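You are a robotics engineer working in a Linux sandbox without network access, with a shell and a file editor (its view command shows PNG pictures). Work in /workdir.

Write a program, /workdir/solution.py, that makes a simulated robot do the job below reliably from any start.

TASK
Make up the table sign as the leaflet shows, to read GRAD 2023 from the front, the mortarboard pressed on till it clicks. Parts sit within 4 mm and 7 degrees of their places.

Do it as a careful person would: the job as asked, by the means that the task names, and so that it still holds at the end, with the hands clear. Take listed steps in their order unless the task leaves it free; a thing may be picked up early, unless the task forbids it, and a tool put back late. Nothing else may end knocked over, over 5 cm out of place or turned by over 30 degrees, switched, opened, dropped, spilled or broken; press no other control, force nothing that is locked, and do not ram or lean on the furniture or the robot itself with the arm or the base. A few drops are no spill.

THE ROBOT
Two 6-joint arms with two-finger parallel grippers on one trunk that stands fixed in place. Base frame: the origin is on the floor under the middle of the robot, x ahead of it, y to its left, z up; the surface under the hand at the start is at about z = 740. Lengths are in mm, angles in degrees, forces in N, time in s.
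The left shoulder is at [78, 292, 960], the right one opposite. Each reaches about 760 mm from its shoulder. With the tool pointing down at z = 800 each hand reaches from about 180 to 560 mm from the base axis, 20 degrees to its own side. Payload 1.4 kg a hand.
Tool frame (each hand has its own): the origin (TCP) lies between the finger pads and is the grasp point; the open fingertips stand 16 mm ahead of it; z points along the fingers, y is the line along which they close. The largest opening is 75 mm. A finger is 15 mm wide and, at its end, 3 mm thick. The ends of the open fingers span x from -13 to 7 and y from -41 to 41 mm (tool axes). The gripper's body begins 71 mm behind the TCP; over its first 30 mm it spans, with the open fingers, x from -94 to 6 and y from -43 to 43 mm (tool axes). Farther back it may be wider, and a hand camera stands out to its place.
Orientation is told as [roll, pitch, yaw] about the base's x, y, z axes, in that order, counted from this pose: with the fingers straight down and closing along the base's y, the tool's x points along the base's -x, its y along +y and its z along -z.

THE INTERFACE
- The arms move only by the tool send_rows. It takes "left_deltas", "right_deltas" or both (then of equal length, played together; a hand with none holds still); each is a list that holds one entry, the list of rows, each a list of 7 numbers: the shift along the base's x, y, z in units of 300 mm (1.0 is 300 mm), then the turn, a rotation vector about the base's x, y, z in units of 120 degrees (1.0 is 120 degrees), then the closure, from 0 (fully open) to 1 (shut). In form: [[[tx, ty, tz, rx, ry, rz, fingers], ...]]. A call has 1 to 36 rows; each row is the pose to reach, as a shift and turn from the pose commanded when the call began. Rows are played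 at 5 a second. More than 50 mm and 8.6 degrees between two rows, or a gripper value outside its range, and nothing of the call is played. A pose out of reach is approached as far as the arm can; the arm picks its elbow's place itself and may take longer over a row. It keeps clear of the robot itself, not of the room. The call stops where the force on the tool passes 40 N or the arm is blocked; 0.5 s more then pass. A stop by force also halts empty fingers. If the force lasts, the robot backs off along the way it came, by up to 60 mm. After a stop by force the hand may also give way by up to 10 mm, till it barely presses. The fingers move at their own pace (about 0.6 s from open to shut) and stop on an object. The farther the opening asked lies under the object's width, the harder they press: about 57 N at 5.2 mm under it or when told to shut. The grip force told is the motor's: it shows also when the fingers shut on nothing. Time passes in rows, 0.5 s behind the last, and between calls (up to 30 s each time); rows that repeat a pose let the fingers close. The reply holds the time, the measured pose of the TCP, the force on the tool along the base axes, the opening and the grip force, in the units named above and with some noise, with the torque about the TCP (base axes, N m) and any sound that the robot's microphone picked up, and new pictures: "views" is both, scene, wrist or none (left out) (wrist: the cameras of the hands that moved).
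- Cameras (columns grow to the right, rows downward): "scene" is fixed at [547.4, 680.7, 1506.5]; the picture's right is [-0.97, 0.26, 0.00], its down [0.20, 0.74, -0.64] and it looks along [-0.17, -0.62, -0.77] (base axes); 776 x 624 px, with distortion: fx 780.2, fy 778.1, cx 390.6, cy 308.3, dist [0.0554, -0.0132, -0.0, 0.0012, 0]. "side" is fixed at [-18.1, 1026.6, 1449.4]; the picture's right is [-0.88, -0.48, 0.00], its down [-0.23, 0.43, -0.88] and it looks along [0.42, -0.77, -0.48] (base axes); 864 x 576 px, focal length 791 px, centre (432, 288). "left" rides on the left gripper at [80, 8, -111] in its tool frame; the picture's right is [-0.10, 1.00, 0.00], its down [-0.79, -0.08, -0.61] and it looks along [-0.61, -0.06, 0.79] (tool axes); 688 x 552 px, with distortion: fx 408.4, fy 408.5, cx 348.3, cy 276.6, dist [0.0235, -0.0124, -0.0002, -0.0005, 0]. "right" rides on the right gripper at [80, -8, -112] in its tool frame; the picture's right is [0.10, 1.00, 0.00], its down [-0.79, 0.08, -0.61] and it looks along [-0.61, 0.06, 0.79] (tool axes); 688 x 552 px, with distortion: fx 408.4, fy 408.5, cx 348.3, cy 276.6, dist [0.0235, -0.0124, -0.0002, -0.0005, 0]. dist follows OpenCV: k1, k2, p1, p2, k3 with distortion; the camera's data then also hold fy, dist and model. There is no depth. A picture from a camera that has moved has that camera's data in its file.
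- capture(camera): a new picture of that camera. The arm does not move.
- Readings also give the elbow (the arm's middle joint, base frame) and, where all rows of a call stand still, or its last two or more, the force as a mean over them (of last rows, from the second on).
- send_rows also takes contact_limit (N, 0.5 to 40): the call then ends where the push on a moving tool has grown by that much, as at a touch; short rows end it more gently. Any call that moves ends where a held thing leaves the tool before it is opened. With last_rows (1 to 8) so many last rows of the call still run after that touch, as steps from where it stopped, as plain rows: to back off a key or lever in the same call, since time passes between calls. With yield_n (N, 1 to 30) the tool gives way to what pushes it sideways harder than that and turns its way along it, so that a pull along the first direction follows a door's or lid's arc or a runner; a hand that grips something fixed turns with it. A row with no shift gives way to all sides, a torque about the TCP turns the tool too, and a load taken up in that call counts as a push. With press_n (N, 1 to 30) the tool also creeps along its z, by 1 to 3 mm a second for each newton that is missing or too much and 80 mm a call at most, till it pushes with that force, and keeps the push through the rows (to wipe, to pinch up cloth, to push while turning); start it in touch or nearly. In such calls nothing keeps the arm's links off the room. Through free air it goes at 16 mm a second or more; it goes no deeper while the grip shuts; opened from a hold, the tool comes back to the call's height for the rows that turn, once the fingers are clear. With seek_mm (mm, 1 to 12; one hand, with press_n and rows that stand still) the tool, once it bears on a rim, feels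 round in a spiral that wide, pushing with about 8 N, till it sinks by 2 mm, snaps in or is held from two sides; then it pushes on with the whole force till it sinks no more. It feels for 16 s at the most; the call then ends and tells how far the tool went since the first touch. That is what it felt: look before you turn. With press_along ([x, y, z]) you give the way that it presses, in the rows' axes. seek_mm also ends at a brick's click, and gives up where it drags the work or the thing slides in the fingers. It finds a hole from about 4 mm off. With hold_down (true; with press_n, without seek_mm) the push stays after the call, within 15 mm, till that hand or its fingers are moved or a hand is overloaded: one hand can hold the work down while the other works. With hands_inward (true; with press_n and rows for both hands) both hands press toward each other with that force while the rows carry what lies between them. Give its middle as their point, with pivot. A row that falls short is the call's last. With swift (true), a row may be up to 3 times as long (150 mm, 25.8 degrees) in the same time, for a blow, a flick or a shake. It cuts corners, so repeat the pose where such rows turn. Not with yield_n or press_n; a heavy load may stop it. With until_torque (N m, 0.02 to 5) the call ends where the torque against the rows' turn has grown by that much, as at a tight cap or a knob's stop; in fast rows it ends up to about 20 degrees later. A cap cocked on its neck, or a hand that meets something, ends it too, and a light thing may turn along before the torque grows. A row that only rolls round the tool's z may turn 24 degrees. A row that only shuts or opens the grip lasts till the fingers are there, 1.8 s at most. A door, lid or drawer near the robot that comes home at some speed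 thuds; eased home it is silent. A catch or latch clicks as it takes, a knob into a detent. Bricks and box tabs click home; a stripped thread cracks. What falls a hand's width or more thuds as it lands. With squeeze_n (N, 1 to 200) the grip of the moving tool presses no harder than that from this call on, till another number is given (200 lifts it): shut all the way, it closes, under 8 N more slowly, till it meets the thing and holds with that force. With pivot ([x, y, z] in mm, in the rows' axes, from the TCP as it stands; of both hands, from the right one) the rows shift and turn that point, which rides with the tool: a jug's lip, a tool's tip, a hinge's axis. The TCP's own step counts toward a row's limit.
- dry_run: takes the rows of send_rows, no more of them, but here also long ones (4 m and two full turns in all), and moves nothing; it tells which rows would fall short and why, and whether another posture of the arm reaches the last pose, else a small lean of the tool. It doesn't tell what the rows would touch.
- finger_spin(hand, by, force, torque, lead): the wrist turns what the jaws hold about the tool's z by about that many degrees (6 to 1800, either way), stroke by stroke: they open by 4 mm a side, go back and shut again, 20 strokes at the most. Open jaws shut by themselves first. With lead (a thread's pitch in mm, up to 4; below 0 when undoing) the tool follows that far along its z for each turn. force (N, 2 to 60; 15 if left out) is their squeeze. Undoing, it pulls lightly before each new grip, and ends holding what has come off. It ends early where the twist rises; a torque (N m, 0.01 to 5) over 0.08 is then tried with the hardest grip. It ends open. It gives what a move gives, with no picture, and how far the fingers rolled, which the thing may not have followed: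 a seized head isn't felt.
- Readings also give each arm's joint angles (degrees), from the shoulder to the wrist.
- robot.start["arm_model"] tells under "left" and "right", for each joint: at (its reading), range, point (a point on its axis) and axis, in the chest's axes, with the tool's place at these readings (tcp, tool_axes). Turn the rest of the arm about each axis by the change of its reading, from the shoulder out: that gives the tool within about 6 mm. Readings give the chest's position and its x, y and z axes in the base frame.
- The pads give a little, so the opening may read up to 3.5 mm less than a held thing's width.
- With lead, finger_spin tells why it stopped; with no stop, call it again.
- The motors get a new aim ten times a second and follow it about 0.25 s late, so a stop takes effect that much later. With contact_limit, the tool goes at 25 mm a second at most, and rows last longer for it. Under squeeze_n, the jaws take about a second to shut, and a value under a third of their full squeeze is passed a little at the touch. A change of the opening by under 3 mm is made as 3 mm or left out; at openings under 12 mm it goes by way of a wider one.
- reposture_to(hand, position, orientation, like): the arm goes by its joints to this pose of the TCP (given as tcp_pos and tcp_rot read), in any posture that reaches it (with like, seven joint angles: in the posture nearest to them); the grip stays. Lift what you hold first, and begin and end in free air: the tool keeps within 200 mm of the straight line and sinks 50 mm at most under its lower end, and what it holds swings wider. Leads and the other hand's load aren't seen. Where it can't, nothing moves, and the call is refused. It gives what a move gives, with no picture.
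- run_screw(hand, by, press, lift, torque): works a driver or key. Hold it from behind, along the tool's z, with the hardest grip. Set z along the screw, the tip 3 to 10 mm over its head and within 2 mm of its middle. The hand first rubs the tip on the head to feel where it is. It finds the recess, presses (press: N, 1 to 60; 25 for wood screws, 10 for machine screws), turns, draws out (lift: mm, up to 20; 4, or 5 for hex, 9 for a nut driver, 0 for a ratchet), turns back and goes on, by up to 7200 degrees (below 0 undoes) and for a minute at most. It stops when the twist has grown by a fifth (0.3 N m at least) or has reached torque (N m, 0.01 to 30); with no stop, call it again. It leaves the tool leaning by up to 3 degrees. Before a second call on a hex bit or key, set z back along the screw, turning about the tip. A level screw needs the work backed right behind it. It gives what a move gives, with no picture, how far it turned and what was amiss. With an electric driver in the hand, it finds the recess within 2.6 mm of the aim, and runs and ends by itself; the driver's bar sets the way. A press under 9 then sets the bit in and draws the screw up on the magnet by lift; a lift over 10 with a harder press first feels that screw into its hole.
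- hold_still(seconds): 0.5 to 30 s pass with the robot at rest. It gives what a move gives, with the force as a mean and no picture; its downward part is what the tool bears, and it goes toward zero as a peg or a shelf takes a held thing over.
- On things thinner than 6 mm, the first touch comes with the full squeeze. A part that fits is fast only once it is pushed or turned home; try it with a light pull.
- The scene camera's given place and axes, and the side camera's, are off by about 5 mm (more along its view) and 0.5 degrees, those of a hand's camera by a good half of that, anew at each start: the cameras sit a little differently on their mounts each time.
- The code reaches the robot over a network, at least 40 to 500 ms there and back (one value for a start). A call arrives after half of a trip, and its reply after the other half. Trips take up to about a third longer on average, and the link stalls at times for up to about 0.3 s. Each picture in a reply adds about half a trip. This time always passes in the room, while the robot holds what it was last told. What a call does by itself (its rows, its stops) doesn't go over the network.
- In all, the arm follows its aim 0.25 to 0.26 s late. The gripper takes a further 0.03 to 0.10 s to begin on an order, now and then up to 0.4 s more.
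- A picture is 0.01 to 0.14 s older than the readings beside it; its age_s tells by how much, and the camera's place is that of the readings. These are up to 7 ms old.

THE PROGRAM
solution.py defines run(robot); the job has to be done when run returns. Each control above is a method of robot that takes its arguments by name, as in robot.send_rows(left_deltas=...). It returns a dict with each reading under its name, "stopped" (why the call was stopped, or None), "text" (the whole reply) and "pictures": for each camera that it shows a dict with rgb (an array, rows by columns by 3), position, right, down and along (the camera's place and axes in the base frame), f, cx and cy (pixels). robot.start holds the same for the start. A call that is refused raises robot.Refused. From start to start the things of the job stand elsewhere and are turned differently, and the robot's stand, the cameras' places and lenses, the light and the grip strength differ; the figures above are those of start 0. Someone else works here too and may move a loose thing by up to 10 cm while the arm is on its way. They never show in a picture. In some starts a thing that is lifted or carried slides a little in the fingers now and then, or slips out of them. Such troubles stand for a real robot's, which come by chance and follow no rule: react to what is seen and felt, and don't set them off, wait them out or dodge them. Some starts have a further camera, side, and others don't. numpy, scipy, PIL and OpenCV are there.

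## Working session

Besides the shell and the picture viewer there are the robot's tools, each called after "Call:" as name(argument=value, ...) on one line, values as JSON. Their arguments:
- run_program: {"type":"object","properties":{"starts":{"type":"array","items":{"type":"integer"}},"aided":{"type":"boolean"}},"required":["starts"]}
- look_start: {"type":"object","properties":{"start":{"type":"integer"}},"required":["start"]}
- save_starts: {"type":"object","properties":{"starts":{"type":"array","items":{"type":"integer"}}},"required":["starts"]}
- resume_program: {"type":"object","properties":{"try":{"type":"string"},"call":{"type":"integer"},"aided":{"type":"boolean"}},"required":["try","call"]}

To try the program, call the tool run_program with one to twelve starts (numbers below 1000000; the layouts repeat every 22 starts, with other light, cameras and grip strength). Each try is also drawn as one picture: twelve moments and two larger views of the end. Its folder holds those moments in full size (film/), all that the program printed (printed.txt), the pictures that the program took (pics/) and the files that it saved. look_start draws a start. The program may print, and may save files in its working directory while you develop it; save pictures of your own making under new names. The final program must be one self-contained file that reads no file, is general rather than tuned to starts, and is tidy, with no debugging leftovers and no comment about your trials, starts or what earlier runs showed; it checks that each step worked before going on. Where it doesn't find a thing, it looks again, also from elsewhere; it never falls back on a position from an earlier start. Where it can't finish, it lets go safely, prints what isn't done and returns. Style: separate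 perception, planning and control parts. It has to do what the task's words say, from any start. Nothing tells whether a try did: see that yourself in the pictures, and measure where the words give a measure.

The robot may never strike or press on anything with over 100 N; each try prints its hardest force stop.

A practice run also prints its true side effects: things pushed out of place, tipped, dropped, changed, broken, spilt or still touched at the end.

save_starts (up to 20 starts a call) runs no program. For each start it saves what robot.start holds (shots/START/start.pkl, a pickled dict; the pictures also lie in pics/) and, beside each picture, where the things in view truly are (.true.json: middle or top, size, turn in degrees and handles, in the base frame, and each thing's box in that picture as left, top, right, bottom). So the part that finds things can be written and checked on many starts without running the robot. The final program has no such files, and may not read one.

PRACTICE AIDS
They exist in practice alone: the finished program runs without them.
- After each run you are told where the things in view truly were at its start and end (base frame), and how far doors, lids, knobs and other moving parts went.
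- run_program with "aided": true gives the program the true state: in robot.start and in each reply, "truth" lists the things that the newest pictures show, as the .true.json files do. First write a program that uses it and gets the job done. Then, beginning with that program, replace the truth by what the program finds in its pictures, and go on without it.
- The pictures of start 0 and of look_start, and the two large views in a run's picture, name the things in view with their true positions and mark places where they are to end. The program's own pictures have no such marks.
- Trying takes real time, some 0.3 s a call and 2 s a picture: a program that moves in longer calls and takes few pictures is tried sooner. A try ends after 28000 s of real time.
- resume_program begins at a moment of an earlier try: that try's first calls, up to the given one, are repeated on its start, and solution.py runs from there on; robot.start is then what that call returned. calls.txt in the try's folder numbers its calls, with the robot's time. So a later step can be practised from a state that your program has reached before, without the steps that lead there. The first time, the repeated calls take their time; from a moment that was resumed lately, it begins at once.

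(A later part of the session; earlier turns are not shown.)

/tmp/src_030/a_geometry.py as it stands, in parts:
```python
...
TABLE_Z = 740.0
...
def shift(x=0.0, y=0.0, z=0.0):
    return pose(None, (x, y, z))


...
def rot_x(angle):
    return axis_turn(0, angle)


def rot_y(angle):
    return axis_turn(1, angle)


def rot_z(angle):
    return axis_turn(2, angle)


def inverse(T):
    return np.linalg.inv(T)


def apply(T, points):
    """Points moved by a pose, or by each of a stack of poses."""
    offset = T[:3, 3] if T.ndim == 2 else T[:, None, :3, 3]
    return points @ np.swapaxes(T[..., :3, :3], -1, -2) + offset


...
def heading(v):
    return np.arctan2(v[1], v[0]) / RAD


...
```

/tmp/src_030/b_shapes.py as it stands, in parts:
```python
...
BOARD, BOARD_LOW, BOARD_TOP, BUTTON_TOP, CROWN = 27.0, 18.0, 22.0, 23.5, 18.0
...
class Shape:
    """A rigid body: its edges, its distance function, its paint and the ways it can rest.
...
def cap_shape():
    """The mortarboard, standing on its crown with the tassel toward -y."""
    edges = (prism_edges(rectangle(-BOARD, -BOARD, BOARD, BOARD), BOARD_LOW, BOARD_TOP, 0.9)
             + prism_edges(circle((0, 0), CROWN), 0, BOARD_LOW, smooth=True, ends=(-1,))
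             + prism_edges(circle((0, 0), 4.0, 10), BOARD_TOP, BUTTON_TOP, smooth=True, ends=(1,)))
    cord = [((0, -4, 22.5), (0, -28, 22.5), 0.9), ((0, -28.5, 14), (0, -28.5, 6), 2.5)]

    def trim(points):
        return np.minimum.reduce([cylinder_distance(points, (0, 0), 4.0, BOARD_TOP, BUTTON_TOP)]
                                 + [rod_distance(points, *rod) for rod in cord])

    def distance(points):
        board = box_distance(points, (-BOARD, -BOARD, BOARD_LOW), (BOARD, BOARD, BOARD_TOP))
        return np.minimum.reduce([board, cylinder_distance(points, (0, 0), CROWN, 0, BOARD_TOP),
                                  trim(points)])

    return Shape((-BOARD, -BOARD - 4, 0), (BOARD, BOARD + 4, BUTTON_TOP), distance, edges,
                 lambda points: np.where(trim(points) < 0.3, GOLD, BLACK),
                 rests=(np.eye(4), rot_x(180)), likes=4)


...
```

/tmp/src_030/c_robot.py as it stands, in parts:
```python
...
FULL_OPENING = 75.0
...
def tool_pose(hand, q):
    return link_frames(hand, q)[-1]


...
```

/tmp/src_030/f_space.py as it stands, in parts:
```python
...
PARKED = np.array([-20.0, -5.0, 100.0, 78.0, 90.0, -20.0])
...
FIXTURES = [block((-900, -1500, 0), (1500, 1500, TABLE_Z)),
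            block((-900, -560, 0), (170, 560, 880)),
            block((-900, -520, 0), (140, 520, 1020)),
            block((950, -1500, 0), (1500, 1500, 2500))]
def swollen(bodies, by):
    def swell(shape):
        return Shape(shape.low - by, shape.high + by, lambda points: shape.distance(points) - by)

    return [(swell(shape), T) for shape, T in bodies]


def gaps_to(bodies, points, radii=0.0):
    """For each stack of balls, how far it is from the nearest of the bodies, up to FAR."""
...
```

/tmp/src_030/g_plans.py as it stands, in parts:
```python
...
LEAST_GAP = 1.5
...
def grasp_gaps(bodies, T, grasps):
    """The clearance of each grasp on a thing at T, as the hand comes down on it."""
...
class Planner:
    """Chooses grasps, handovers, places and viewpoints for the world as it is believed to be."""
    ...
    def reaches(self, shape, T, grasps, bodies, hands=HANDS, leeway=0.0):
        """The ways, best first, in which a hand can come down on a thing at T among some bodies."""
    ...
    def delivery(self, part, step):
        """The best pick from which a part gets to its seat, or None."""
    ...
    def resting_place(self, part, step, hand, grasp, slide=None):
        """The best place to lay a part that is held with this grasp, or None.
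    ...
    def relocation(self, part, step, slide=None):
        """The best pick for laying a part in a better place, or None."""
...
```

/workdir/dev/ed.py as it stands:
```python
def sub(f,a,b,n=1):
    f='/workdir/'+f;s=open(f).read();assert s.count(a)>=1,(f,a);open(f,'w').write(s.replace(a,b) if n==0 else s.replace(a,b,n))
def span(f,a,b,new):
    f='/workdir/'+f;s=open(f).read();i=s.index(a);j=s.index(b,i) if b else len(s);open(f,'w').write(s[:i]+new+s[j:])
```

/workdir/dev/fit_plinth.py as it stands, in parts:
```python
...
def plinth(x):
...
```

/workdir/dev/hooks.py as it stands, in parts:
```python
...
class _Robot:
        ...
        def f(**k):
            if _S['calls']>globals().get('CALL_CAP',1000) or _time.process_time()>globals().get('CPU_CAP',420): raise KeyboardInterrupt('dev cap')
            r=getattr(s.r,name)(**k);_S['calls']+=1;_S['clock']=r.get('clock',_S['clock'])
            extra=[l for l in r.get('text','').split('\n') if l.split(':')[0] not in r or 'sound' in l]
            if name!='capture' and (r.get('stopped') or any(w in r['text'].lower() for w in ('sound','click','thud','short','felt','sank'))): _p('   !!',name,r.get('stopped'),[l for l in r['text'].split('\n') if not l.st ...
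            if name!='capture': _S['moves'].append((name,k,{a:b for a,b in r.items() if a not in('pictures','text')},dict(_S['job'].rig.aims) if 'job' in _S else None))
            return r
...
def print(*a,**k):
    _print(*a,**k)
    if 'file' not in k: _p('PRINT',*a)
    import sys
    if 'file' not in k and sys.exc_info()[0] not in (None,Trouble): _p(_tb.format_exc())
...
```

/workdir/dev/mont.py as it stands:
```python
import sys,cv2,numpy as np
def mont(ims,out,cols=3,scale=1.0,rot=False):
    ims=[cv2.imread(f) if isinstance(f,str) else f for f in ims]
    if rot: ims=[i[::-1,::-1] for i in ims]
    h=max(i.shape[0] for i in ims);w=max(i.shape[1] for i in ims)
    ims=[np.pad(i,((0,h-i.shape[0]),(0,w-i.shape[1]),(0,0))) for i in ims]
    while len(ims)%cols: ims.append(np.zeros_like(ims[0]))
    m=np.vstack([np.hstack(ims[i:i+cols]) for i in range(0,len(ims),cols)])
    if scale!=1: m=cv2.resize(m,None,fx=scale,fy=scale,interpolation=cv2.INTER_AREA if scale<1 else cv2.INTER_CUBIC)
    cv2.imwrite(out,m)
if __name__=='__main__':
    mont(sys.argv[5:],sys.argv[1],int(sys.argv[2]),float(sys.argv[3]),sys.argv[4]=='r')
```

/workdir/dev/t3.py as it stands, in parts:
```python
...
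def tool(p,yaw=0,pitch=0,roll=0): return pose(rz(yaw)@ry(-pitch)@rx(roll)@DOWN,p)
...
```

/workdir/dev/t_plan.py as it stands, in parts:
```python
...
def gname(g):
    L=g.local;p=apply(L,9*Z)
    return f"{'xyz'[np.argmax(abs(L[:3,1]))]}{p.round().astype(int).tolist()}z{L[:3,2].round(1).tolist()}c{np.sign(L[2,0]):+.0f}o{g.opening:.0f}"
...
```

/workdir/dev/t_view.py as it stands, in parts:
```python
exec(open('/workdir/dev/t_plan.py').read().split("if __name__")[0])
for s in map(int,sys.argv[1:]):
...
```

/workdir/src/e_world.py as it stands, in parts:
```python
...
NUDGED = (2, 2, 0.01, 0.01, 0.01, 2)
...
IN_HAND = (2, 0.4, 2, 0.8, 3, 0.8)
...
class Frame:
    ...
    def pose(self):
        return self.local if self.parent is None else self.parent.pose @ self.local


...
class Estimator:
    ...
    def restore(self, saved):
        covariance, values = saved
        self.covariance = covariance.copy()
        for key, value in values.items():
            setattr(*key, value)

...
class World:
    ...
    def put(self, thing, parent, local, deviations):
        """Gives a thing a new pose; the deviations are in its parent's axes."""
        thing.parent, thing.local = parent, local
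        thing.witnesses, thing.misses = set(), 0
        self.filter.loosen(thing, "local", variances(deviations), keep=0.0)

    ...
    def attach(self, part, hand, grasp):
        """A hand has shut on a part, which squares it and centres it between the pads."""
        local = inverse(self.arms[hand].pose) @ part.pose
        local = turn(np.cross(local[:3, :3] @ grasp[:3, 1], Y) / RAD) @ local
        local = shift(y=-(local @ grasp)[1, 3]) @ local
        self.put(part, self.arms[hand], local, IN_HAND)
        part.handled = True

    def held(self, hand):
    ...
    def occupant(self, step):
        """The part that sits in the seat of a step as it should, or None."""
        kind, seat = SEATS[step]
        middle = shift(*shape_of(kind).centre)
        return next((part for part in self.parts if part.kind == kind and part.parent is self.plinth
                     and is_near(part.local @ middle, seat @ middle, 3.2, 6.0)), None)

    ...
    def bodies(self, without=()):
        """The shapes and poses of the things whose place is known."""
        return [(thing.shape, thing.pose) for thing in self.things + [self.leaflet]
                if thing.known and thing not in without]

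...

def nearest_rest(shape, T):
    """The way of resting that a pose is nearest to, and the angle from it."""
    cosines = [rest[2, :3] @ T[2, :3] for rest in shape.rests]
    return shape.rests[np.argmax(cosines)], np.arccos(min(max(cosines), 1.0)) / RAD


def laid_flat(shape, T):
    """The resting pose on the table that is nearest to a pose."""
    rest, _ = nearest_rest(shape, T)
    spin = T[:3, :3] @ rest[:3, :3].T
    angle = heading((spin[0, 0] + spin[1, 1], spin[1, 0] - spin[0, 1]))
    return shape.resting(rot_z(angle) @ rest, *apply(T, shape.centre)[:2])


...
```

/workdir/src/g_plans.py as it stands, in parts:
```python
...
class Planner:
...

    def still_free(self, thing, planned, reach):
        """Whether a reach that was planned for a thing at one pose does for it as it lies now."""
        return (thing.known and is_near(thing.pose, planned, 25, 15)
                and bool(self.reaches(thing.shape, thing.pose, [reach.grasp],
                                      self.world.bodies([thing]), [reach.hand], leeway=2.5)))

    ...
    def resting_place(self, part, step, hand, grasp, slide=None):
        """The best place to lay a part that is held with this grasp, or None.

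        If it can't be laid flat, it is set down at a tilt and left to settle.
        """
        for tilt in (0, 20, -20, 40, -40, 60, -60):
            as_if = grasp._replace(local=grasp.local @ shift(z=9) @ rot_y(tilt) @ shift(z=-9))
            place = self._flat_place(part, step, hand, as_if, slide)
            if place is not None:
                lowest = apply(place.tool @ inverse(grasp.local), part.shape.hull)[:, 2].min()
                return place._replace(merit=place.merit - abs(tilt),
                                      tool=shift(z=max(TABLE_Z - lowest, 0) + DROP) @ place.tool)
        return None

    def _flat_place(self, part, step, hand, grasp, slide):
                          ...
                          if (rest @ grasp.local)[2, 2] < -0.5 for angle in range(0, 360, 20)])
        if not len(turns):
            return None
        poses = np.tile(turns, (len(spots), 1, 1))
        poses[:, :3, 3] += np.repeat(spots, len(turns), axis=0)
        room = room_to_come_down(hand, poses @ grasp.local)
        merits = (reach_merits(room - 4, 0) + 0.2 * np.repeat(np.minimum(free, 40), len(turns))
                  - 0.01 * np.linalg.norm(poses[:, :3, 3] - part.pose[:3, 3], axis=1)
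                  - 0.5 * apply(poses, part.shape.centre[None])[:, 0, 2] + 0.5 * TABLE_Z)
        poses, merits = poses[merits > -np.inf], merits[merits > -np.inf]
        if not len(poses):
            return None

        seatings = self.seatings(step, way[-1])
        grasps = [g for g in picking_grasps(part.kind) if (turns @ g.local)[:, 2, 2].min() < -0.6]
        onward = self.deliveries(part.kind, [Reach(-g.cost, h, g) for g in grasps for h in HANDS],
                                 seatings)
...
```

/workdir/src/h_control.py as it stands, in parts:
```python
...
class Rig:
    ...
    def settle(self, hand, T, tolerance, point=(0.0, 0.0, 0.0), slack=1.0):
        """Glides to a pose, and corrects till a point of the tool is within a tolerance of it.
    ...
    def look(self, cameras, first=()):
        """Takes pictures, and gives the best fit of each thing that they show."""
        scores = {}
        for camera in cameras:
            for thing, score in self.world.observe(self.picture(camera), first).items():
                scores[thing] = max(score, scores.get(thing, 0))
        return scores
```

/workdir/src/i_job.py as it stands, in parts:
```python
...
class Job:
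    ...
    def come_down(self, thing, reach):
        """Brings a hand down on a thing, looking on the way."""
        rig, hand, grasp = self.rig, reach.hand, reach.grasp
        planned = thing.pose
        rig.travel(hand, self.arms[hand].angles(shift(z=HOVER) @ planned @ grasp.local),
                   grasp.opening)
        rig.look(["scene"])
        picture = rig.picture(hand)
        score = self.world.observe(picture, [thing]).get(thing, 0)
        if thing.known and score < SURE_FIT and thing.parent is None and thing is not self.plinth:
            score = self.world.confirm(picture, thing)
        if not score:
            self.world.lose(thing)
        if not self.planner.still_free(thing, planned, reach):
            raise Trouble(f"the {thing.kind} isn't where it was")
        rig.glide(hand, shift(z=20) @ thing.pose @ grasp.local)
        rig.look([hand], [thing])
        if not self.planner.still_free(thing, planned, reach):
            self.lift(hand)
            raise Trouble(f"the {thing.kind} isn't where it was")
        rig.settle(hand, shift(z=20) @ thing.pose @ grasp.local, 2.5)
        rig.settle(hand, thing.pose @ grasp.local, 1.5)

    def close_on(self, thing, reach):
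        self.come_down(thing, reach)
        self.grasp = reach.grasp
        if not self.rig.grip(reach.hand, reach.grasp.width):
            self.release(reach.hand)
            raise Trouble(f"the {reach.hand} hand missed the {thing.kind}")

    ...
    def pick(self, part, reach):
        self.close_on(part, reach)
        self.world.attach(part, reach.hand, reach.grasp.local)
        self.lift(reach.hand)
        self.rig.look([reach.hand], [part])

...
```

View /tmp/m.jpg

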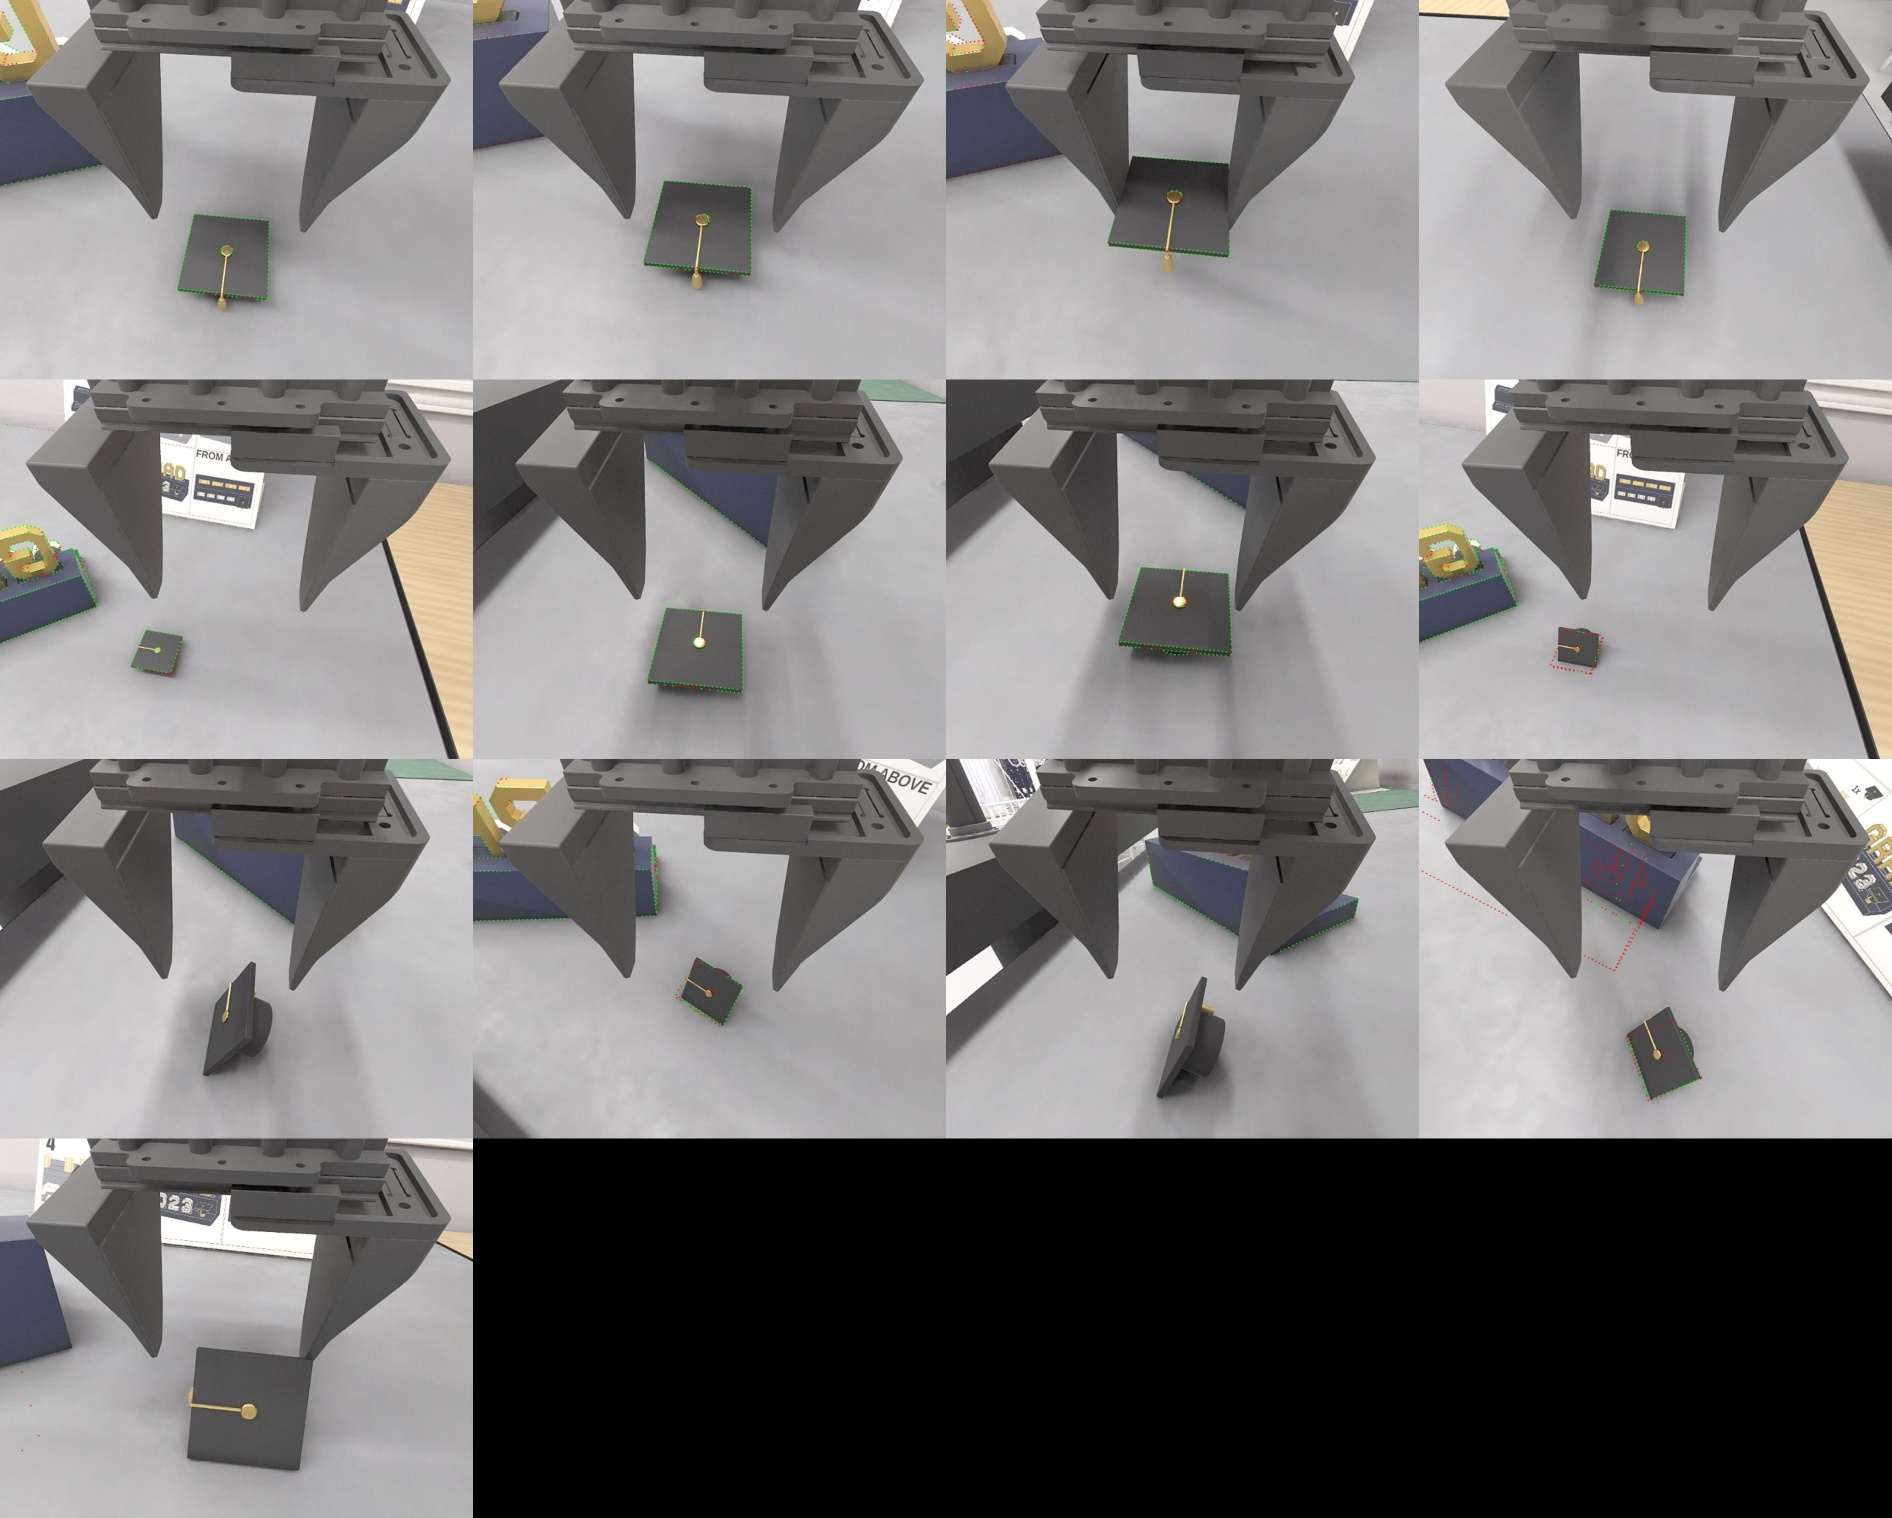

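```bash
cd /workdir; sed -n 1,135p src/b_shapes.py; cat dev/build.py; ls runs/031_start234/s04*; sed -n 434,440p runs/031_start234/calls.txt | cut -c1-200
```

```text
# ======================================================================================
# Models: the parts of the kit
# ======================================================================================

GOLD, WHITE, NAVY, BLACK = range(4)
CREASE, FOLD, SMOOTH = range(3)

FOOT = 15.0
HALF_THICKNESS = 8.0
LOWER_TIER, UPPER_TIER = 24.0, 78.0
PEG = (104.0, -36.0)
POST_TOP, PIN_TOP = 40.0, 53.5
BOARD, BOARD_LOW, BOARD_TOP, BUTTON_TOP, CROWN = 27.0, 18.0, 22.0, 23.5, 18.0

# Outlines over the foot, seen from the front, with the matter on their left.
OUTLINES = {
    "G": [[(-14.5, 15), (14.5, 15), (26, 26.8), (26, 53.4), (-2.8, 53.4), (-2.8, 41.3),
           (14, 41.3), (14, 31.6), (9.5, 27), (-9.5, 27), (-14, 31.6), (-14, 70.4), (-9.3, 75),
           (9.3, 75), (14, 70.4), (14, 60.5), (26, 60.5), (26, 75.1), (14.5, 87), (-14.5, 87),
           (-26, 75.1), (-26, 26.8)]],
    "R": [[(-26, 15), (-14, 15), (-14, 43.8), (5.7, 43.8), (14, 36.2), (14, 15), (26, 15),
           (26, 41.6), (18.9, 48.1), (26, 54.6), (26, 75.2), (14.6, 87), (-26, 87)],
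          [(-14, 55.8), (-14, 75), (9.5, 75), (14, 70.1), (14, 59.6), (9.9, 55.8)]],
    "A": [[(-26, 15), (-14, 15), (-14, 40.2), (14, 40.2), (14, 15), (26, 15), (26, 70.1),
           (10.7, 87), (-10.7, 87), (-26, 70.1)],
          [(-14, 52.2), (-14, 65.6), (-5.4, 75), (5.4, 75), (14, 65.6), (14, 52.2)]],
    "D": [[(-26, 15), (10.5, 15), (26, 30.5), (26, 71.5), (10.5, 87), (-26, 87)],
          [(-14, 27), (-14, 75), (5.6, 75), (14, 66.6), (14, 35.4), (5.6, 27)]],
    "2": [[(-18, 15), (18, 15), (18, 24), (-9, 24), (-9, 27.6), (18, 43.2), (18, 56.6), (10, 65),
           (-10, 65), (-18, 56.6), (-18, 47.8), (-9, 47.8), (-9, 53.1), (-6.1, 56), (6.1, 56),
           (9, 53.1), (9, 48.4), (-18, 32.8)]],
    "0": [[(-10, 15), (10, 15), (18, 23.5), (18, 56.5), (10, 65), (-10, 65), (-18, 56.5),
           (-18, 23.5)],
          [(-9, 27), (-9, 53), (-6.1, 56), (6.1, 56), (9, 53), (9, 27), (6.1, 24), (-6.1, 24)]],
    "3": [[(-10, 15), (10, 15), (18, 23.5), (18, 37), (15, 40), (18, 43), (18, 56.5), (10, 65),
           (-10, 65), (-18, 56.5), (-18, 49.5), (-9, 49.5), (-9, 53.1), (-6.1, 56), (6.1, 56),
           (9, 53.1), (9, 47.1), (6, 44.5), (-6, 44.5), (-6, 35.5), (6, 35.5), (9, 33), (9, 27),
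           (6.1, 24), (-6.1, 24), (-9, 27), (-9, 30.5), (-18, 30.5), (-18, 23.5)]],
}

# The drawings and titles on the leaflet: their corners on the sheet, and how dark they are.
PRINT = [((75, 167), (195, 215), 1.3), ((-52, 150), (52, 233), 0.55),
         ((-195, 150), (-77, 215), 0.5), ((78, 8), (202, 102), 0.6), ((-53, 76), (47, 106), 0.6),
         ((-58, 30), (60, 76), 1.1), ((-195, 38), (-76, 88), 1.1), ((40, 275), (198, 295), 0.5),
         ((-198, 120), (-72, 135), 0.4)]

# The leaflet's steps in their order: the kind of part, and its seat in the plinth's frame.
# That frame lies under the plinth's middle; x runs along the rows and y to the back.
SEATS = ([(kind, shift(-99 + 66 * i, 30, UPPER_TIER - FOOT)) for i, kind in enumerate("GRAD")]
         + [(kind, shift(-109 + 50 * i, -30, LOWER_TIER - FOOT)) for i, kind in enumerate("2023")]
         + [("cap", shift(*PEG, POST_TOP))])
KINDS = [kind for kind, _ in SEATS]


class Shape:
    """A rigid body: its edges, its distance function, its paint and the ways it can rest.

    An edge is a row of two ends, the normals of its two faces, its kind and its rounding.
    In a full turn about its z, its edges look alike so many times. A plate has two faces across y.
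    """

    def __init__(self, low, high, distance, edges=(), paint=None, rests=(np.eye(4),), likes=1,
                 is_plate=False):
        self.low, self.high = np.array(low, float), np.array(high, float)
        self.centre = (self.low + self.high) / 2
        self.radius = np.linalg.norm(self.high - self.centre)
        self.distance, self.edges, self.paint, self.rests = distance, np.array(edges), paint, rests
        self.symmetries, self.is_plate = rot_z(np.arange(likes) * 360 / likes), is_plate

    def grain(self):
        return max(2.0, self.radius / 35)

    def surface(self):
        """Points all over the body, with their normals."""
        points = lattice(self.low - 0.3, self.high + 0.3, 0.7 * self.grain)
        gap = self.distance(points)
        near = abs(gap) < 0.4 * self.grain
        points, gap = points[near], gap[near]
        normals = unit(np.stack([self.distance(points + 0.3 * axis)
                                 - self.distance(points - 0.3 * axis) for axis in (X, Y, Z)], 1))
        return points - gap[:, None] * normals, normals

    def paints(self):
        return self.paint(self.surface[0])

    def hull(self):
        return shell(self.low, self.high, self.radius / 4)

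    def resting(self, turned, x=0.0, y=0.0):
        """The pose, turned as given, that lays the body on the table with its middle at x, y."""
        T = pose(turned[:3, :3])
        middle = apply(T, self.centre)
        return shift(x - middle[0], y - middle[1], TABLE_Z - apply(T, self.hull)[:, 2].min()) @ T


def prism_edges(outline, low, high, rounding=0.0, smooth=False, ends=(-1, 1)):
    """The edges of an outline that is drawn out along z."""
    edges = []
    sides = np.roll(outline, -1, 0) - outline
    normals = np.c_[unit(sides[:, ::-1] * (1, -1)), np.zeros(len(sides))]
    for i, (corner, side) in enumerate(zip(outline, sides)):
        for end in ends:
            z = low if end < 0 else high
            edges.append(np.r_[corner, z, corner + side, z, end * Z, normals[i], CREASE, rounding])
        convex = np.cross(normals[i - 1], normals[i])[2] > 0
        kind = SMOOTH if smooth else CREASE if convex else FOLD
        edges.append(np.r_[corner, low, corner, high, normals[i - 1], normals[i], kind,
                           rounding * (kind == CREASE)])
    return edges


def turned_edges(T, edges):
    edges = np.array(edges)
    vectors = edges[:, :12].reshape(-1, 3) @ T[:3, :3].T
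    return list(np.c_[vectors.reshape(-1, 12), edges[:, 12:]])


def character_shape(kind, rounding=0.3):
    """A letter or numeral that stands on its foot at the origin and faces -y."""
    outlines = [np.array(outline, float) for outline in OUTLINES[kind]]
    half, height = outlines[0].max(0)
    foot = np.array([(1.5 - half, 0), (half - 1.5, 0), (half, 1.5), (half, FOOT), (-half, FOOT),
                     (-half, 1.5)])
    edges = [edge for outline in outlines + [foot]
             for edge in prism_edges(outline, -HALF_THICKNESS, HALF_THICKNESS, rounding)]

    margin, scale = np.array([60.0, 40.0]), 4
    face = np.zeros((170 * scale, 120 * scale), np.uint8)
    for polygons in (outlines, [foot]):
"""build.py [d|x] [snap=RUN:CALL] [exp=FILE] [code lines...]"""
import glob,sys,base64,zlib
s=''.join(open(f).read() for f in sorted(glob.glob('/workdir/src/*.py')))
if len(sys.argv)>1:
    s+=f"\nDRAW={'d' in sys.argv[1]}\nJOBSTEPS='survey glance start_afresh come_down watch_face move_plinth relocate lay_down hand_over seat show insert inspect give_up'.split()\n"
    for a in sys.argv[2:]:
        if a.startswith('snap='):
            r,c=a[5:].split(':');s+=f"SNAP={base64.b64encode(zlib.compress(open(f'/workdir/runs/{r}/s{int(c):04d}.pkl','rb').read()))!r}\nSNAP_CALL={c}\n"
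        elif a.startswith('exp='): s+=f"EXPERIMENT={open(a[4:]).read()!r}\n"
        else: s+=a+'\n'
    s+=open('/workdir/dev/hooks.py').read()
open('/workdir/solution.py','w').write(s);compile(s,'s','exec')
runs/031_start234/s0405.pkl
runs/031_start234/s0409.pkl
runs/031_start234/s0418.pkl
runs/031_start234/s0423.pkl
runs/031_start234/s0427.pkl
runs/031_start234/s0439.pkl
runs/031_start234/s0443.pkl
runs/031_start234/s0446.pkl
runs/031_start234/s0458.pkl
runs/031_start234/s0462.pkl
runs/031_start234/s0477.pkl
runs/031_start234/s0480.pkl
runs/031_start234/s0483.pkl
runs/031_start234/s0498.pkl
434 756.1 s send_rows
435 757.7 s send_rows
436 759.1 s send_rows
437 761.0 s send_rows
438 762.6 s send_rows
439 764.6 s send_rows
440 768.4 s send_rows
```

```bash
cd /workdir; cp solution.py /tmp/sol_keep.py; cat > solution.py <<'E'
import numpy as np
def run(robot):
    robot.capture(camera='right')
    for w in (60,57,54,51,48,40):
        r=robot.send_rows(right_deltas=[[[0,0,0,0,0,0,1-w/75]]*4],views='wrist')
        print(w,r['right_width'],r['right_gripper_force'],r['right_tcp_pos'],r['right_tcp_rot'])
E
```

```text
(no output)
```

Call:
resume_program(try="031_start234", call=436)

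```text
start 234: the program ran to its end; ended at 768 s after 7 calls; force stops 0; side effects: sg hat is still touched; picture: runs/032_start234/film.png
truly, at the start (base frame, mm): sign plinth middle [463.0, -34.0, 779.0], turned -171.0 degrees; g-shaped letter middle [557.0, -394.0, 748.0], turned -83.0 degrees; r-shaped letter middle [667.0, 106.0, 748.0], turned -71.0 degrees; a-shaped letter middle [550.0, -177.0, 748.0], turned -62.0 degrees; d-shaped letter middle [624.0, 247.0, 748.0], turned -79.0 degrees; two-shaped numeral middle [335.0, -210.0, 748.0], turned -63.0 degrees; zero-shaped numeral middle [407.0, 233.0, 748.0], turned -117.0 degrees; two-shaped numeral middle [558.0, 148.0, 748.0], turned -122.0 degrees; three-shaped numeral middle [506.0, -291.0, 748.0], turned -80.0 degrees; mortarboard middle [344.0, -301.0, 751.0], turned -74.0 degrees
truly, at the end (base frame, mm): sign plinth middle [360.0, -24.0, 779.0], turned 130.0 degrees; g-shaped letter middle [400.0, -120.0, 846.0], turned 130.0 degrees; r-shaped letter middle [359.0, -69.0, 846.0], turned 130.0 degrees; a-shaped letter middle [316.0, -18.0, 846.0], turned 129.0 degrees; d-shaped letter middle [274.0, 33.0, 846.0], turned 130.0 degrees; two-shaped numeral middle [390.0, -12.0, 781.0], turned 129.0 degrees; zero-shaped numeral middle [421.0, -50.0, 781.0], turned 129.0 degrees; two-shaped numeral middle [453.0, -89.0, 781.0], turned 129.0 degrees; three-shaped numeral middle [358.0, 26.0, 781.0], turned 129.0 degrees; mortarboard middle [344.0, -295.0, 751.0], turned 179.0 degrees; leaflet middle [752.0, -193.0, 873.0], turned -92.0 degrees
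60 59.9 0.0 [342.3, -298.5, 763.3] [-0.8, -11.7, 86.5]
57 57.1 0.1 [343.3, -298.6, 763.3] [-1.0, -11.9, 86.6]
54 54.0 0.3 [342.4, -298.4, 762.9] [-0.8, -11.8, 86.3]
51 53.5 17.6 [342.3, -298.5, 762.9] [-0.8, -11.8, 86.3]
48 53.3 30.5 [342.3, -298.7, 762.9] [-0.8, -11.9, 86.3]
40 53.1 48.9 [342.3, -298.7, 762.9] [-0.8, -11.9, 86.3]
```

```bash
cd /workdir; ls runs/032_start234/pics | tail -16; python3 dev/mont.py /tmp/m.jpg 3 0.85 r $(ls runs/032_start234/pics/*_right.png | tail -7 | head -6)
```

```text
486_right.json
486_right.png
487_right.json
487_right.png
488_right.json
488_right.png
489_right.json
489_right.png
490_right.json
490_right.png
491_right.json
491_right.png
492_right.json
492_right.png
```

View /tmp/m.jpg

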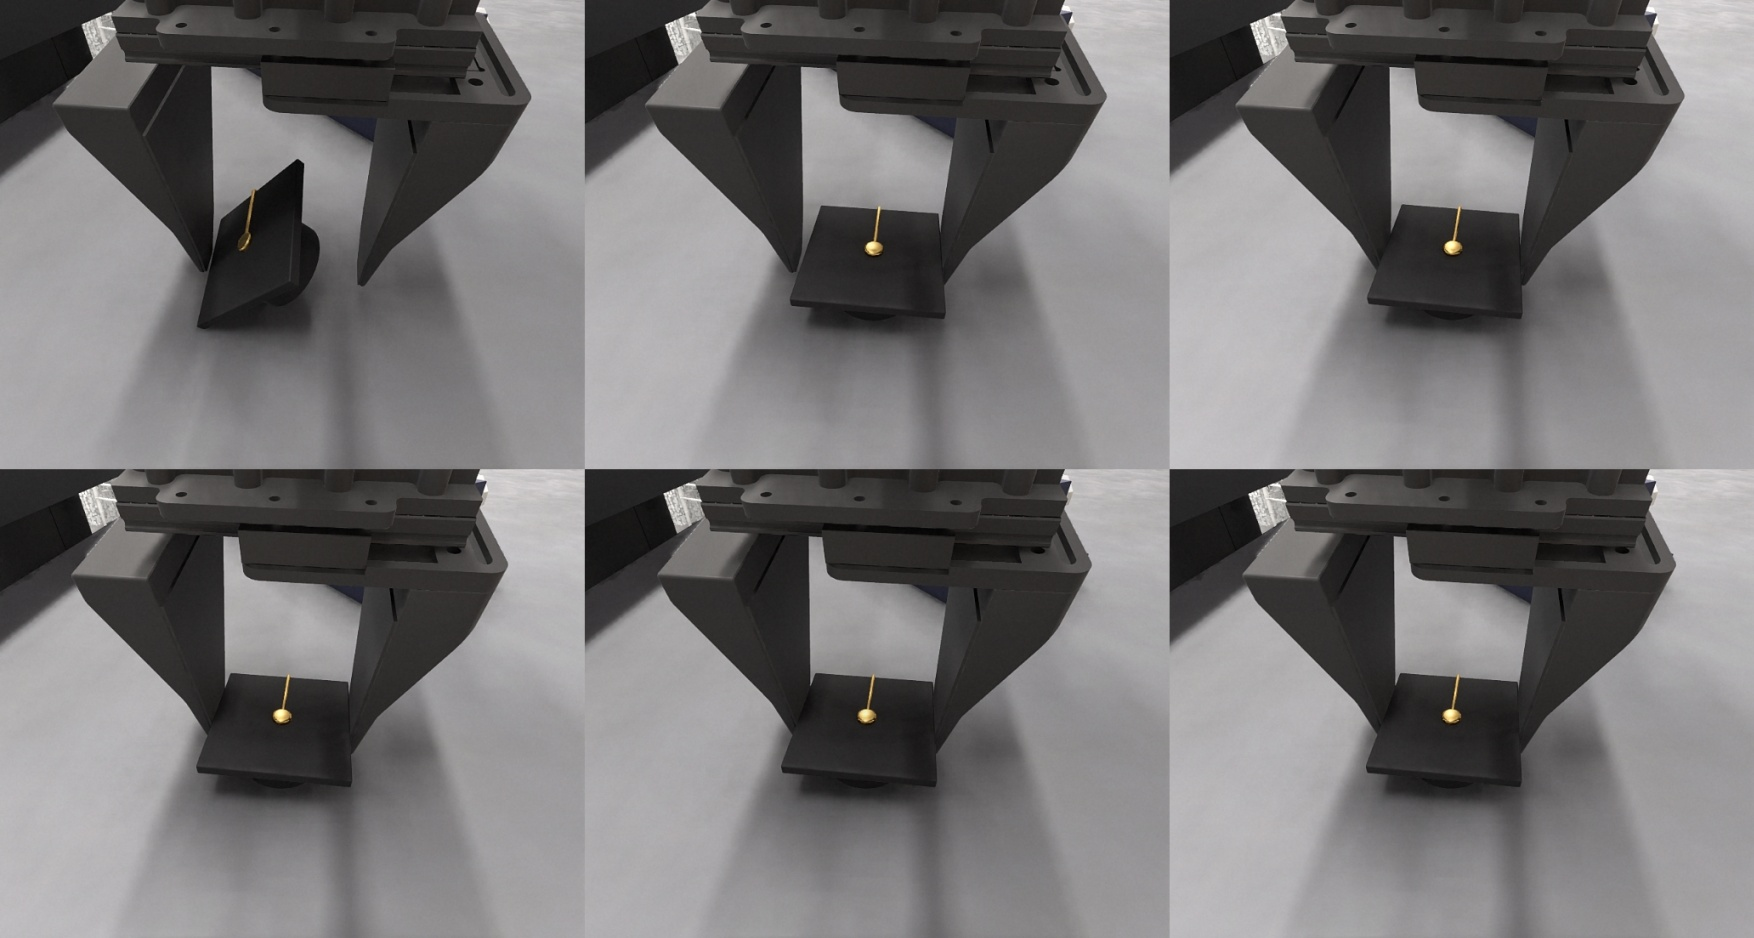

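```bash
cd /workdir; cat > /tmp/e.py <<'E'
exec(open('/workdir/dev/ed.py').read())
W='src/e_world.py';J='src/i_job.py';H='src/h_control.py';B='src/b_shapes.py';P='src/g_plans.py'
span(B,"    def resting(self, turned","\n\ndef prism_edges",'''    def lowest(self, T):
        return apply(T, self.edges[:, :3])[:, 2].min()

    def resting(self, turned, x=0.0, y=0.0):
        """The pose, turned as given, that lays the body on the table with its middle at x, y."""
        T = pose(turned[:3, :3])
        middle = apply(T, self.centre)
        return shift(x - middle[0], y - middle[1], TABLE_Z - self.lowest(T)) @ T
''')
sub(B,"                 rests=(np.eye(4), rot_x(180)), likes=4)","                 rests=(np.eye(4), rot_x(180), on_its_side), likes=4)")
sub(B,'''    return Shape((-BOARD, -BOARD - 4, 0)''','''    on_its_side = rot_y(heading((BOARD - CROWN, BOARD_LOW)))
    return Shape((-BOARD, -BOARD - 4, 0)''')
sub(P,"lowest = apply(place.tool @ inverse(grasp.local), part.shape.hull)[:, 2].min()","lowest = part.shape.lowest(place.tool @ inverse(grasp.local))")
sub(P,"                  - 0.5 * apply(poses, part.shape.centre[None])[:, 0, 2] + 0.5 * TABLE_Z)","                  - apply(poses, part.shape.centre[None])[:, 0, 2] + TABLE_Z + 4)")
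span(W,"def nearest_rest","def laid_flat","")
sub(W,"    rest, _ = nearest_rest(shape, T)\n","    rest = max((rest @ alike for rest in shape.rests for alike in shape.symmetries),\n               key=lambda rest: rest[2, :3] @ T[2, :3])\n")
sub(P,'''    def still_free(self''','''    def widest_opening(self, thing, grasp):
        """How far the fingers should open to come down on a thing: wide, if there is room."""
        wide = grasp._replace(opening=min(grasp.width + 22, FULL_OPENING))
        gap = grasp_gaps(self.world.bodies() + FIXTURES, thing.pose, [wide])[0]
        return wide.opening if grasp.width and gap > LEAST_GAP else grasp.opening

    def still_free(self''')
sub(J,'''                   grasp.opening)
        rig.look(["scene"])''','''                   self.planner.widest_opening(thing, grasp))
        rig.look(["scene"])''')
sub(J,'''        rig.settle(hand, shift(z=20) @ thing.pose @ grasp.local, 2.5)
''','''        thing.handled = thing is not self.plinth
        rig.settle(hand, shift(z=20) @ thing.pose @ grasp.local, 2.5)
''')
sub(J,"        part.handled = True\n","")
sub(W,"        self.put(part, self.arms[hand], local, IN_HAND)\n        part.handled = True\n","        self.put(part, self.arms[hand], local, IN_HAND)\n")
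E
python3 /tmp/e.py; grep -n "nearest_rest\|handled" src/*.py; grep -n "def heading" -A4 src/a_geometry.py; cat dev/t_plan.py | head -50
```

```text
src/e_world.py:43:        self.handled = False
src/e_world.py:428:            part = next((part for part in self.parts if part.kind == kind and part.handled
src/e_world.py:518:        handled = {thing.kind for thing in wanted if thing.handled}
src/e_world.py:519:        patch, matches = self._match_round(picture, spot, group, handled, screens)
src/e_world.py:523:            patch, matches = self._match_round(picture, middle, group, handled, screens)
src/e_world.py:529:            for flat in (True, False) if kind in handled else (True,):
src/e_world.py:539:    def _match_round(self, picture, spot, group, handled, screens):
src/e_world.py:548:            for rest in shape.rests if kind in handled else shape.rests[:1]:
src/i_job.py:198:        thing.handled = thing is not self.plinth
124:def heading(v):
125-    return np.arctan2(v[1], v[0]) / RAD
126-
127-
128-def cross_matrix(v):
exec(open('/workdir/dev/lib.py').read())
def true_world(s):
    st=pickle.load(open(f'shots/{s}/start.pkl','rb'))
    w=World(st);pics=[w.develop(c,st['pictures'][c]) for c in CAMERAS]
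    w.find_leaflet(pics)
    tr=true_things(s)
    for s2 in (s+22,):
        if len(tr)<10 and s2<40: tr+=[t for t in true_things(s2) if not any(apart(t[1],u[1])[0]<10 for u in tr)]
    for k,T in sorted(tr,key=lambda t:t[1][1,3]):
        t=next((t for t in w.things if t.kind==k and t.local is None),None)
        if t: w.put(t,None,T,NUDGED)
    return w
def gname(g):
    L=g.local;p=apply(L,9*Z)
    return f"{'xyz'[np.argmax(abs(L[:3,1]))]}{p.round().astype(int).tolist()}z{L[:3,2].round(1).tolist()}c{np.sign(L[2,0]):+.0f}o{g.opening:.0f}"
if __name__=='__main__':
  for s in map(int,sys.argv[1:]):
    w=true_world(s);pl=Planner(w);t0=time.time()
    parts=dict(enumerate(w.parts));now=w.plinth.pose
    def reloc(i,sl):
        p=parts[i];pk=pl.relocation(p,i,sl)
        if pk is None: return f' [{p.kind} NO RELOC]'
        P=pl.resting_place(p,i,pk.hand,pk.grasp,sl);T=P.pose;w.put(p,None,T,NUDGED)
        return f' [{p.kind}>{T[0,3]:.0f},{T[1,3]:.0f}{"" if P.leads_on else " DEAD"}{"" if abs(T[2,2])<.1 or p.kind=="cap" else " UP"}]'
    msg=f"{s} {now[:2,3].round()} {heading(now[:,0]):.0f}"
    if not pl.seats_in_reach(parts,now):
        sl=pl.slide(parts)
        if sl is None: print(s,'NO SLIDE');continue
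        msg+=f" -> {sl.goal[:2,3].round()} {heading(sl.goal[:,0]):.0f} {sl.reach.hand[0]}{'B' if sl.reach.grasp.width<20 else ''} {'' if pl.seats_in_reach(parts,sl.goal) else 'BADGOAL'}"
        for i in sl.in_the_way: msg+=reloc(i,sl)
        w.put(w.plinth,None,sl.goal,NUDGED)
    for i,p in parts.items():
        if p.known:
            pk=pl.delivery(p,i)
            for _ in range(3):
                if pk is None: msg+=reloc(i,None);pk=pl.delivery(p,i)
            msg+=f' {p.kind}:'+(f'{pk.hand[0]}{pk.merit:.0f}' if pk else 'NONE')
        w.put(p,w.plinth,SEATS[i][1],NUDGED)
    print(msg,f'{time.time()-t0:.1f}s',flush=True)
```

```bash
cd /workdir; cat > /tmp/e.py <<'E'
exec(open('/workdir/dev/ed.py').read())
W='src/e_world.py';J='src/i_job.py';H='src/h_control.py';B='src/b_shapes.py';P='src/g_plans.py'
span(P,"    def widest_opening","    def still_free",'''    def widened(self, part, reach):
        """A reach with the fingers wide open, if there is room for that."""
        wide = reach.grasp._replace(opening=min(reach.grasp.width + 22, FULL_OPENING))
        roomy = self.reaches(part.shape, part.pose, [wide], swollen(self.world.bodies([part]), 2),
                             [reach.hand], leeway=2.5)
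        return roomy[0] if roomy else reach

''')
sub(J,"self.planner.widest_opening(thing, grasp))","grasp.opening)")
sub(J,'''        self.close_on(part, reach)
''','''        self.close_on(part, self.planner.widened(part, reach))
        self.grasp = reach.grasp
''')
sub(J,"        thing.handled = thing is not self.plinth\n","        thing.handled = True\n")
sub(W,"        handled = {thing.kind for thing in wanted if thing.handled}\n","        handled = {thing.kind for thing in wanted if thing.handled} - {\"plinth\"}\n")
E
python3 /tmp/e.py; cat > dev/t_cap.py <<'E'
__name__='x';exec(open('/workdir/dev/t_plan.py').read())
rng=np.random.default_rng(int(sys.argv[1]))
for n in range(int(sys.argv[2])):
    run='031_start%d'%rng.choice([229,223,217,230,231,232,233,234,235,236,237,238])
    calls=sorted(int(f[-8:-4]) for f in _g.glob(f'runs/{run}/s0*.pkl'))
    for c in calls[::-1]:
        w=restore(run,c)
        if all(w.occupant(i) for i in range(8)) and w.plinth.known and all(abs(a.q-PARKED).max()<4 for a in w.arms.values()): break
    else:
        w=restore(run,calls[-1])
        for a in w.arms.values(): a.q=PARKED.copy();a.read=tool_pose(a.hand,PARKED)
    pl=Planner(w);cap=w.parts[-1];t0=time.time()
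    while True:
        T=cap.shape.resting(rot_z(rng.uniform(0,360))@cap.shape.rests[2]@rot_z(90*rng.integers(4)),rng.uniform(280,600),rng.uniform(-350,350))
        if gaps_to(w.bodies([cap]),apply(T,cap.shape.hull)[None])[0]>15: break
    w.put(cap,None,T,NUDGED);msg=f"{run} {T[:2,3].round()} up{T[2,:3].round(1)}"
    pk=pl.delivery(cap,8)
    for _ in range(3):
        if pk is None:
            r=pl.relocation(cap,8)
            if r is None: msg+=' NORELOC';break
            P=pl.resting_place(cap,8,r.hand,r.grasp);w.put(cap,None,P.pose,NUDGED);Tl=P.tool@inverse(r.grasp.local)
            msg+=f" [{gname(r.grasp)} > {P.pose[:2,3].round()} up{P.pose[2,2]:.1f} rel{Tl[2,2]:.2f} {'' if P.leads_on else 'DEAD'}]"
            pk=pl.delivery(cap,8)
    print(msg,pk and gname(pk.grasp),f'{time.time()-t0:.1f}s',flush=True)
E
python3 dev/t_cap.py 0 24
```

```text
031_start237 [ 294. -349.] up[0.9 0.  0.4] [y[12, 0, 17]z[-0.5, -0.0, -0.9]c+1o75 > [ 280. -360.] up1.0 rel1.00 ] x[0, 0, 16]z[-0.0, -0.0, -1.0]c+0o64 1.0s
031_start217 [465. 166.] up[ 0.  -0.9  0.4] NORELOC None 0.0s
031_start234 [ 531. -344.] up[0.9 0.  0.4] NORELOC None 0.1s
031_start231 [ 503. -229.] up[ 0.  -0.9  0.4] NORELOC None 0.1s
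031_start223 [484. 101.] up[-0.9  0.   0.4] NORELOC None 0.1s
031_start223 [607. 344.] up[ 0.  -0.9  0.4] x[0, 1, 16]z[-0.0, 0.2, -1.0]c+1o64 0.1s
031_start231 [504.  10.] up[0.9 0.  0.4] NORELOC None 0.1s
031_start231 [575. 303.] up[-0.   0.9  0.4] [x[0, -1, 16]z[-0.0, -0.2, -1.0]c+1o75 > [490. 300.] up1.0 rel1.00 ] x[0, 1, 16]z[-0.0, 0.2, -1.0]c+1o64 0.6s
031_start233 [ 570. -200.] up[ 0.  -0.9  0.4] [x[0, 1, 16]z[-0.0, 0.3, -0.9]c+1o75 > [ 490. -270.] up1.0 rel1.00 ] x[0, -1, 16]z[-0.0, -0.2, -1.0]c-1o64 0.6s
031_start231 [554. 208.] up[-0.9  0.   0.4] [y[-13, 0, 16]z[0.2, -0.0, -1.0]c+1o75 > [430. 240.] up1.0 rel1.00 ] x[0, 1, 16]z[-0.0, 0.2, -1.0]c+1o64 0.7s
031_start223 [418. 199.] up[ 0.  -0.9  0.4] x[0, 2, 17]z[-0.0, 0.5, -0.9]c-1o64 0.1s
031_start235 [ 400. -214.] up[-0.9  0.   0.4] [y[-11, 0, 17]z[0.8, -0.0, -0.6]c-1o75 > [ 310. -150.] up1.0 rel1.00 ] x[0, -1, 16]z[-0.0, -0.2, -1.0]c-1o64 2.3s
031_start238 [ 394. -286.] up[ 0.  -0.9  0.4] x[0, 3, 17]z[-0.0, 0.6, -0.8]c-1o64 0.1s
031_start238 [428. 326.] up[ 0.  -0.9  0.4] x[0, 3, 17]z[-0.0, 0.8, -0.6]c+1o64 0.1s
031_start238 [489. 347.] up[-0.9  0.   0.4] [y[-13, 0, 16]z[0.2, -0.0, -1.0]c+1o75 > [460. 360.] up1.0 rel1.00 ] x[0, 0, 16]z[-0.0, -0.0, -1.0]c+0o64 0.6s
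031_start232 [512.   2.] up[-0.9  0.   0.4] NORELOC None 0.0s
031_start232 [ 581. -259.] up[ 0.  -0.9  0.4] [x[0, 1, 16]z[-0.0, 0.2, -1.0]c+1o75 > [ 250. -180.] up1.0 rel1.00 ] x[0, -1, 16]z[-0.0, -0.3, -0.9]c-1o64 0.5s
031_start223 [ 580. -335.] up[0.9 0.  0.4] NORELOC None 0.1s
031_start223 [ 576. -245.] up[ 0.  -0.9  0.4] NORELOC None 0.1s
031_start233 [535.  -7.] up[ 0.  -0.9  0.4] NORELOC None 0.1s
031_start230 [ 588. -319.] up[0.9 0.  0.4] [y[13, 0, 16]z[-0.2, -0.0, -1.0]c+1o75 > [ 460. -330.] up1.0 rel1.00 ] x[0, 0, 16]z[-0.0, -0.0, -1.0]c+0o64 0.4s
031_start232 [290. 164.] up[-0.9  0.   0.4] NORELOC None 0.1s
031_start234 [434. 299.] up[-0.9  0.   0.4] [y[-11, 0, 17]z[0.8, -0.0, -0.6]c-1o75 > [430. 300.] up1.0 rel1.00 ] x[0, 0, 16]z[-0.0, -0.0, -1.0]c+0o64 0.3s
031_start236 [599.  39.] up[ 0.  -0.9  0.4] x[0, 1, 16]z[-0.0, 0.2, -1.0]c+1o64 0.1s
```

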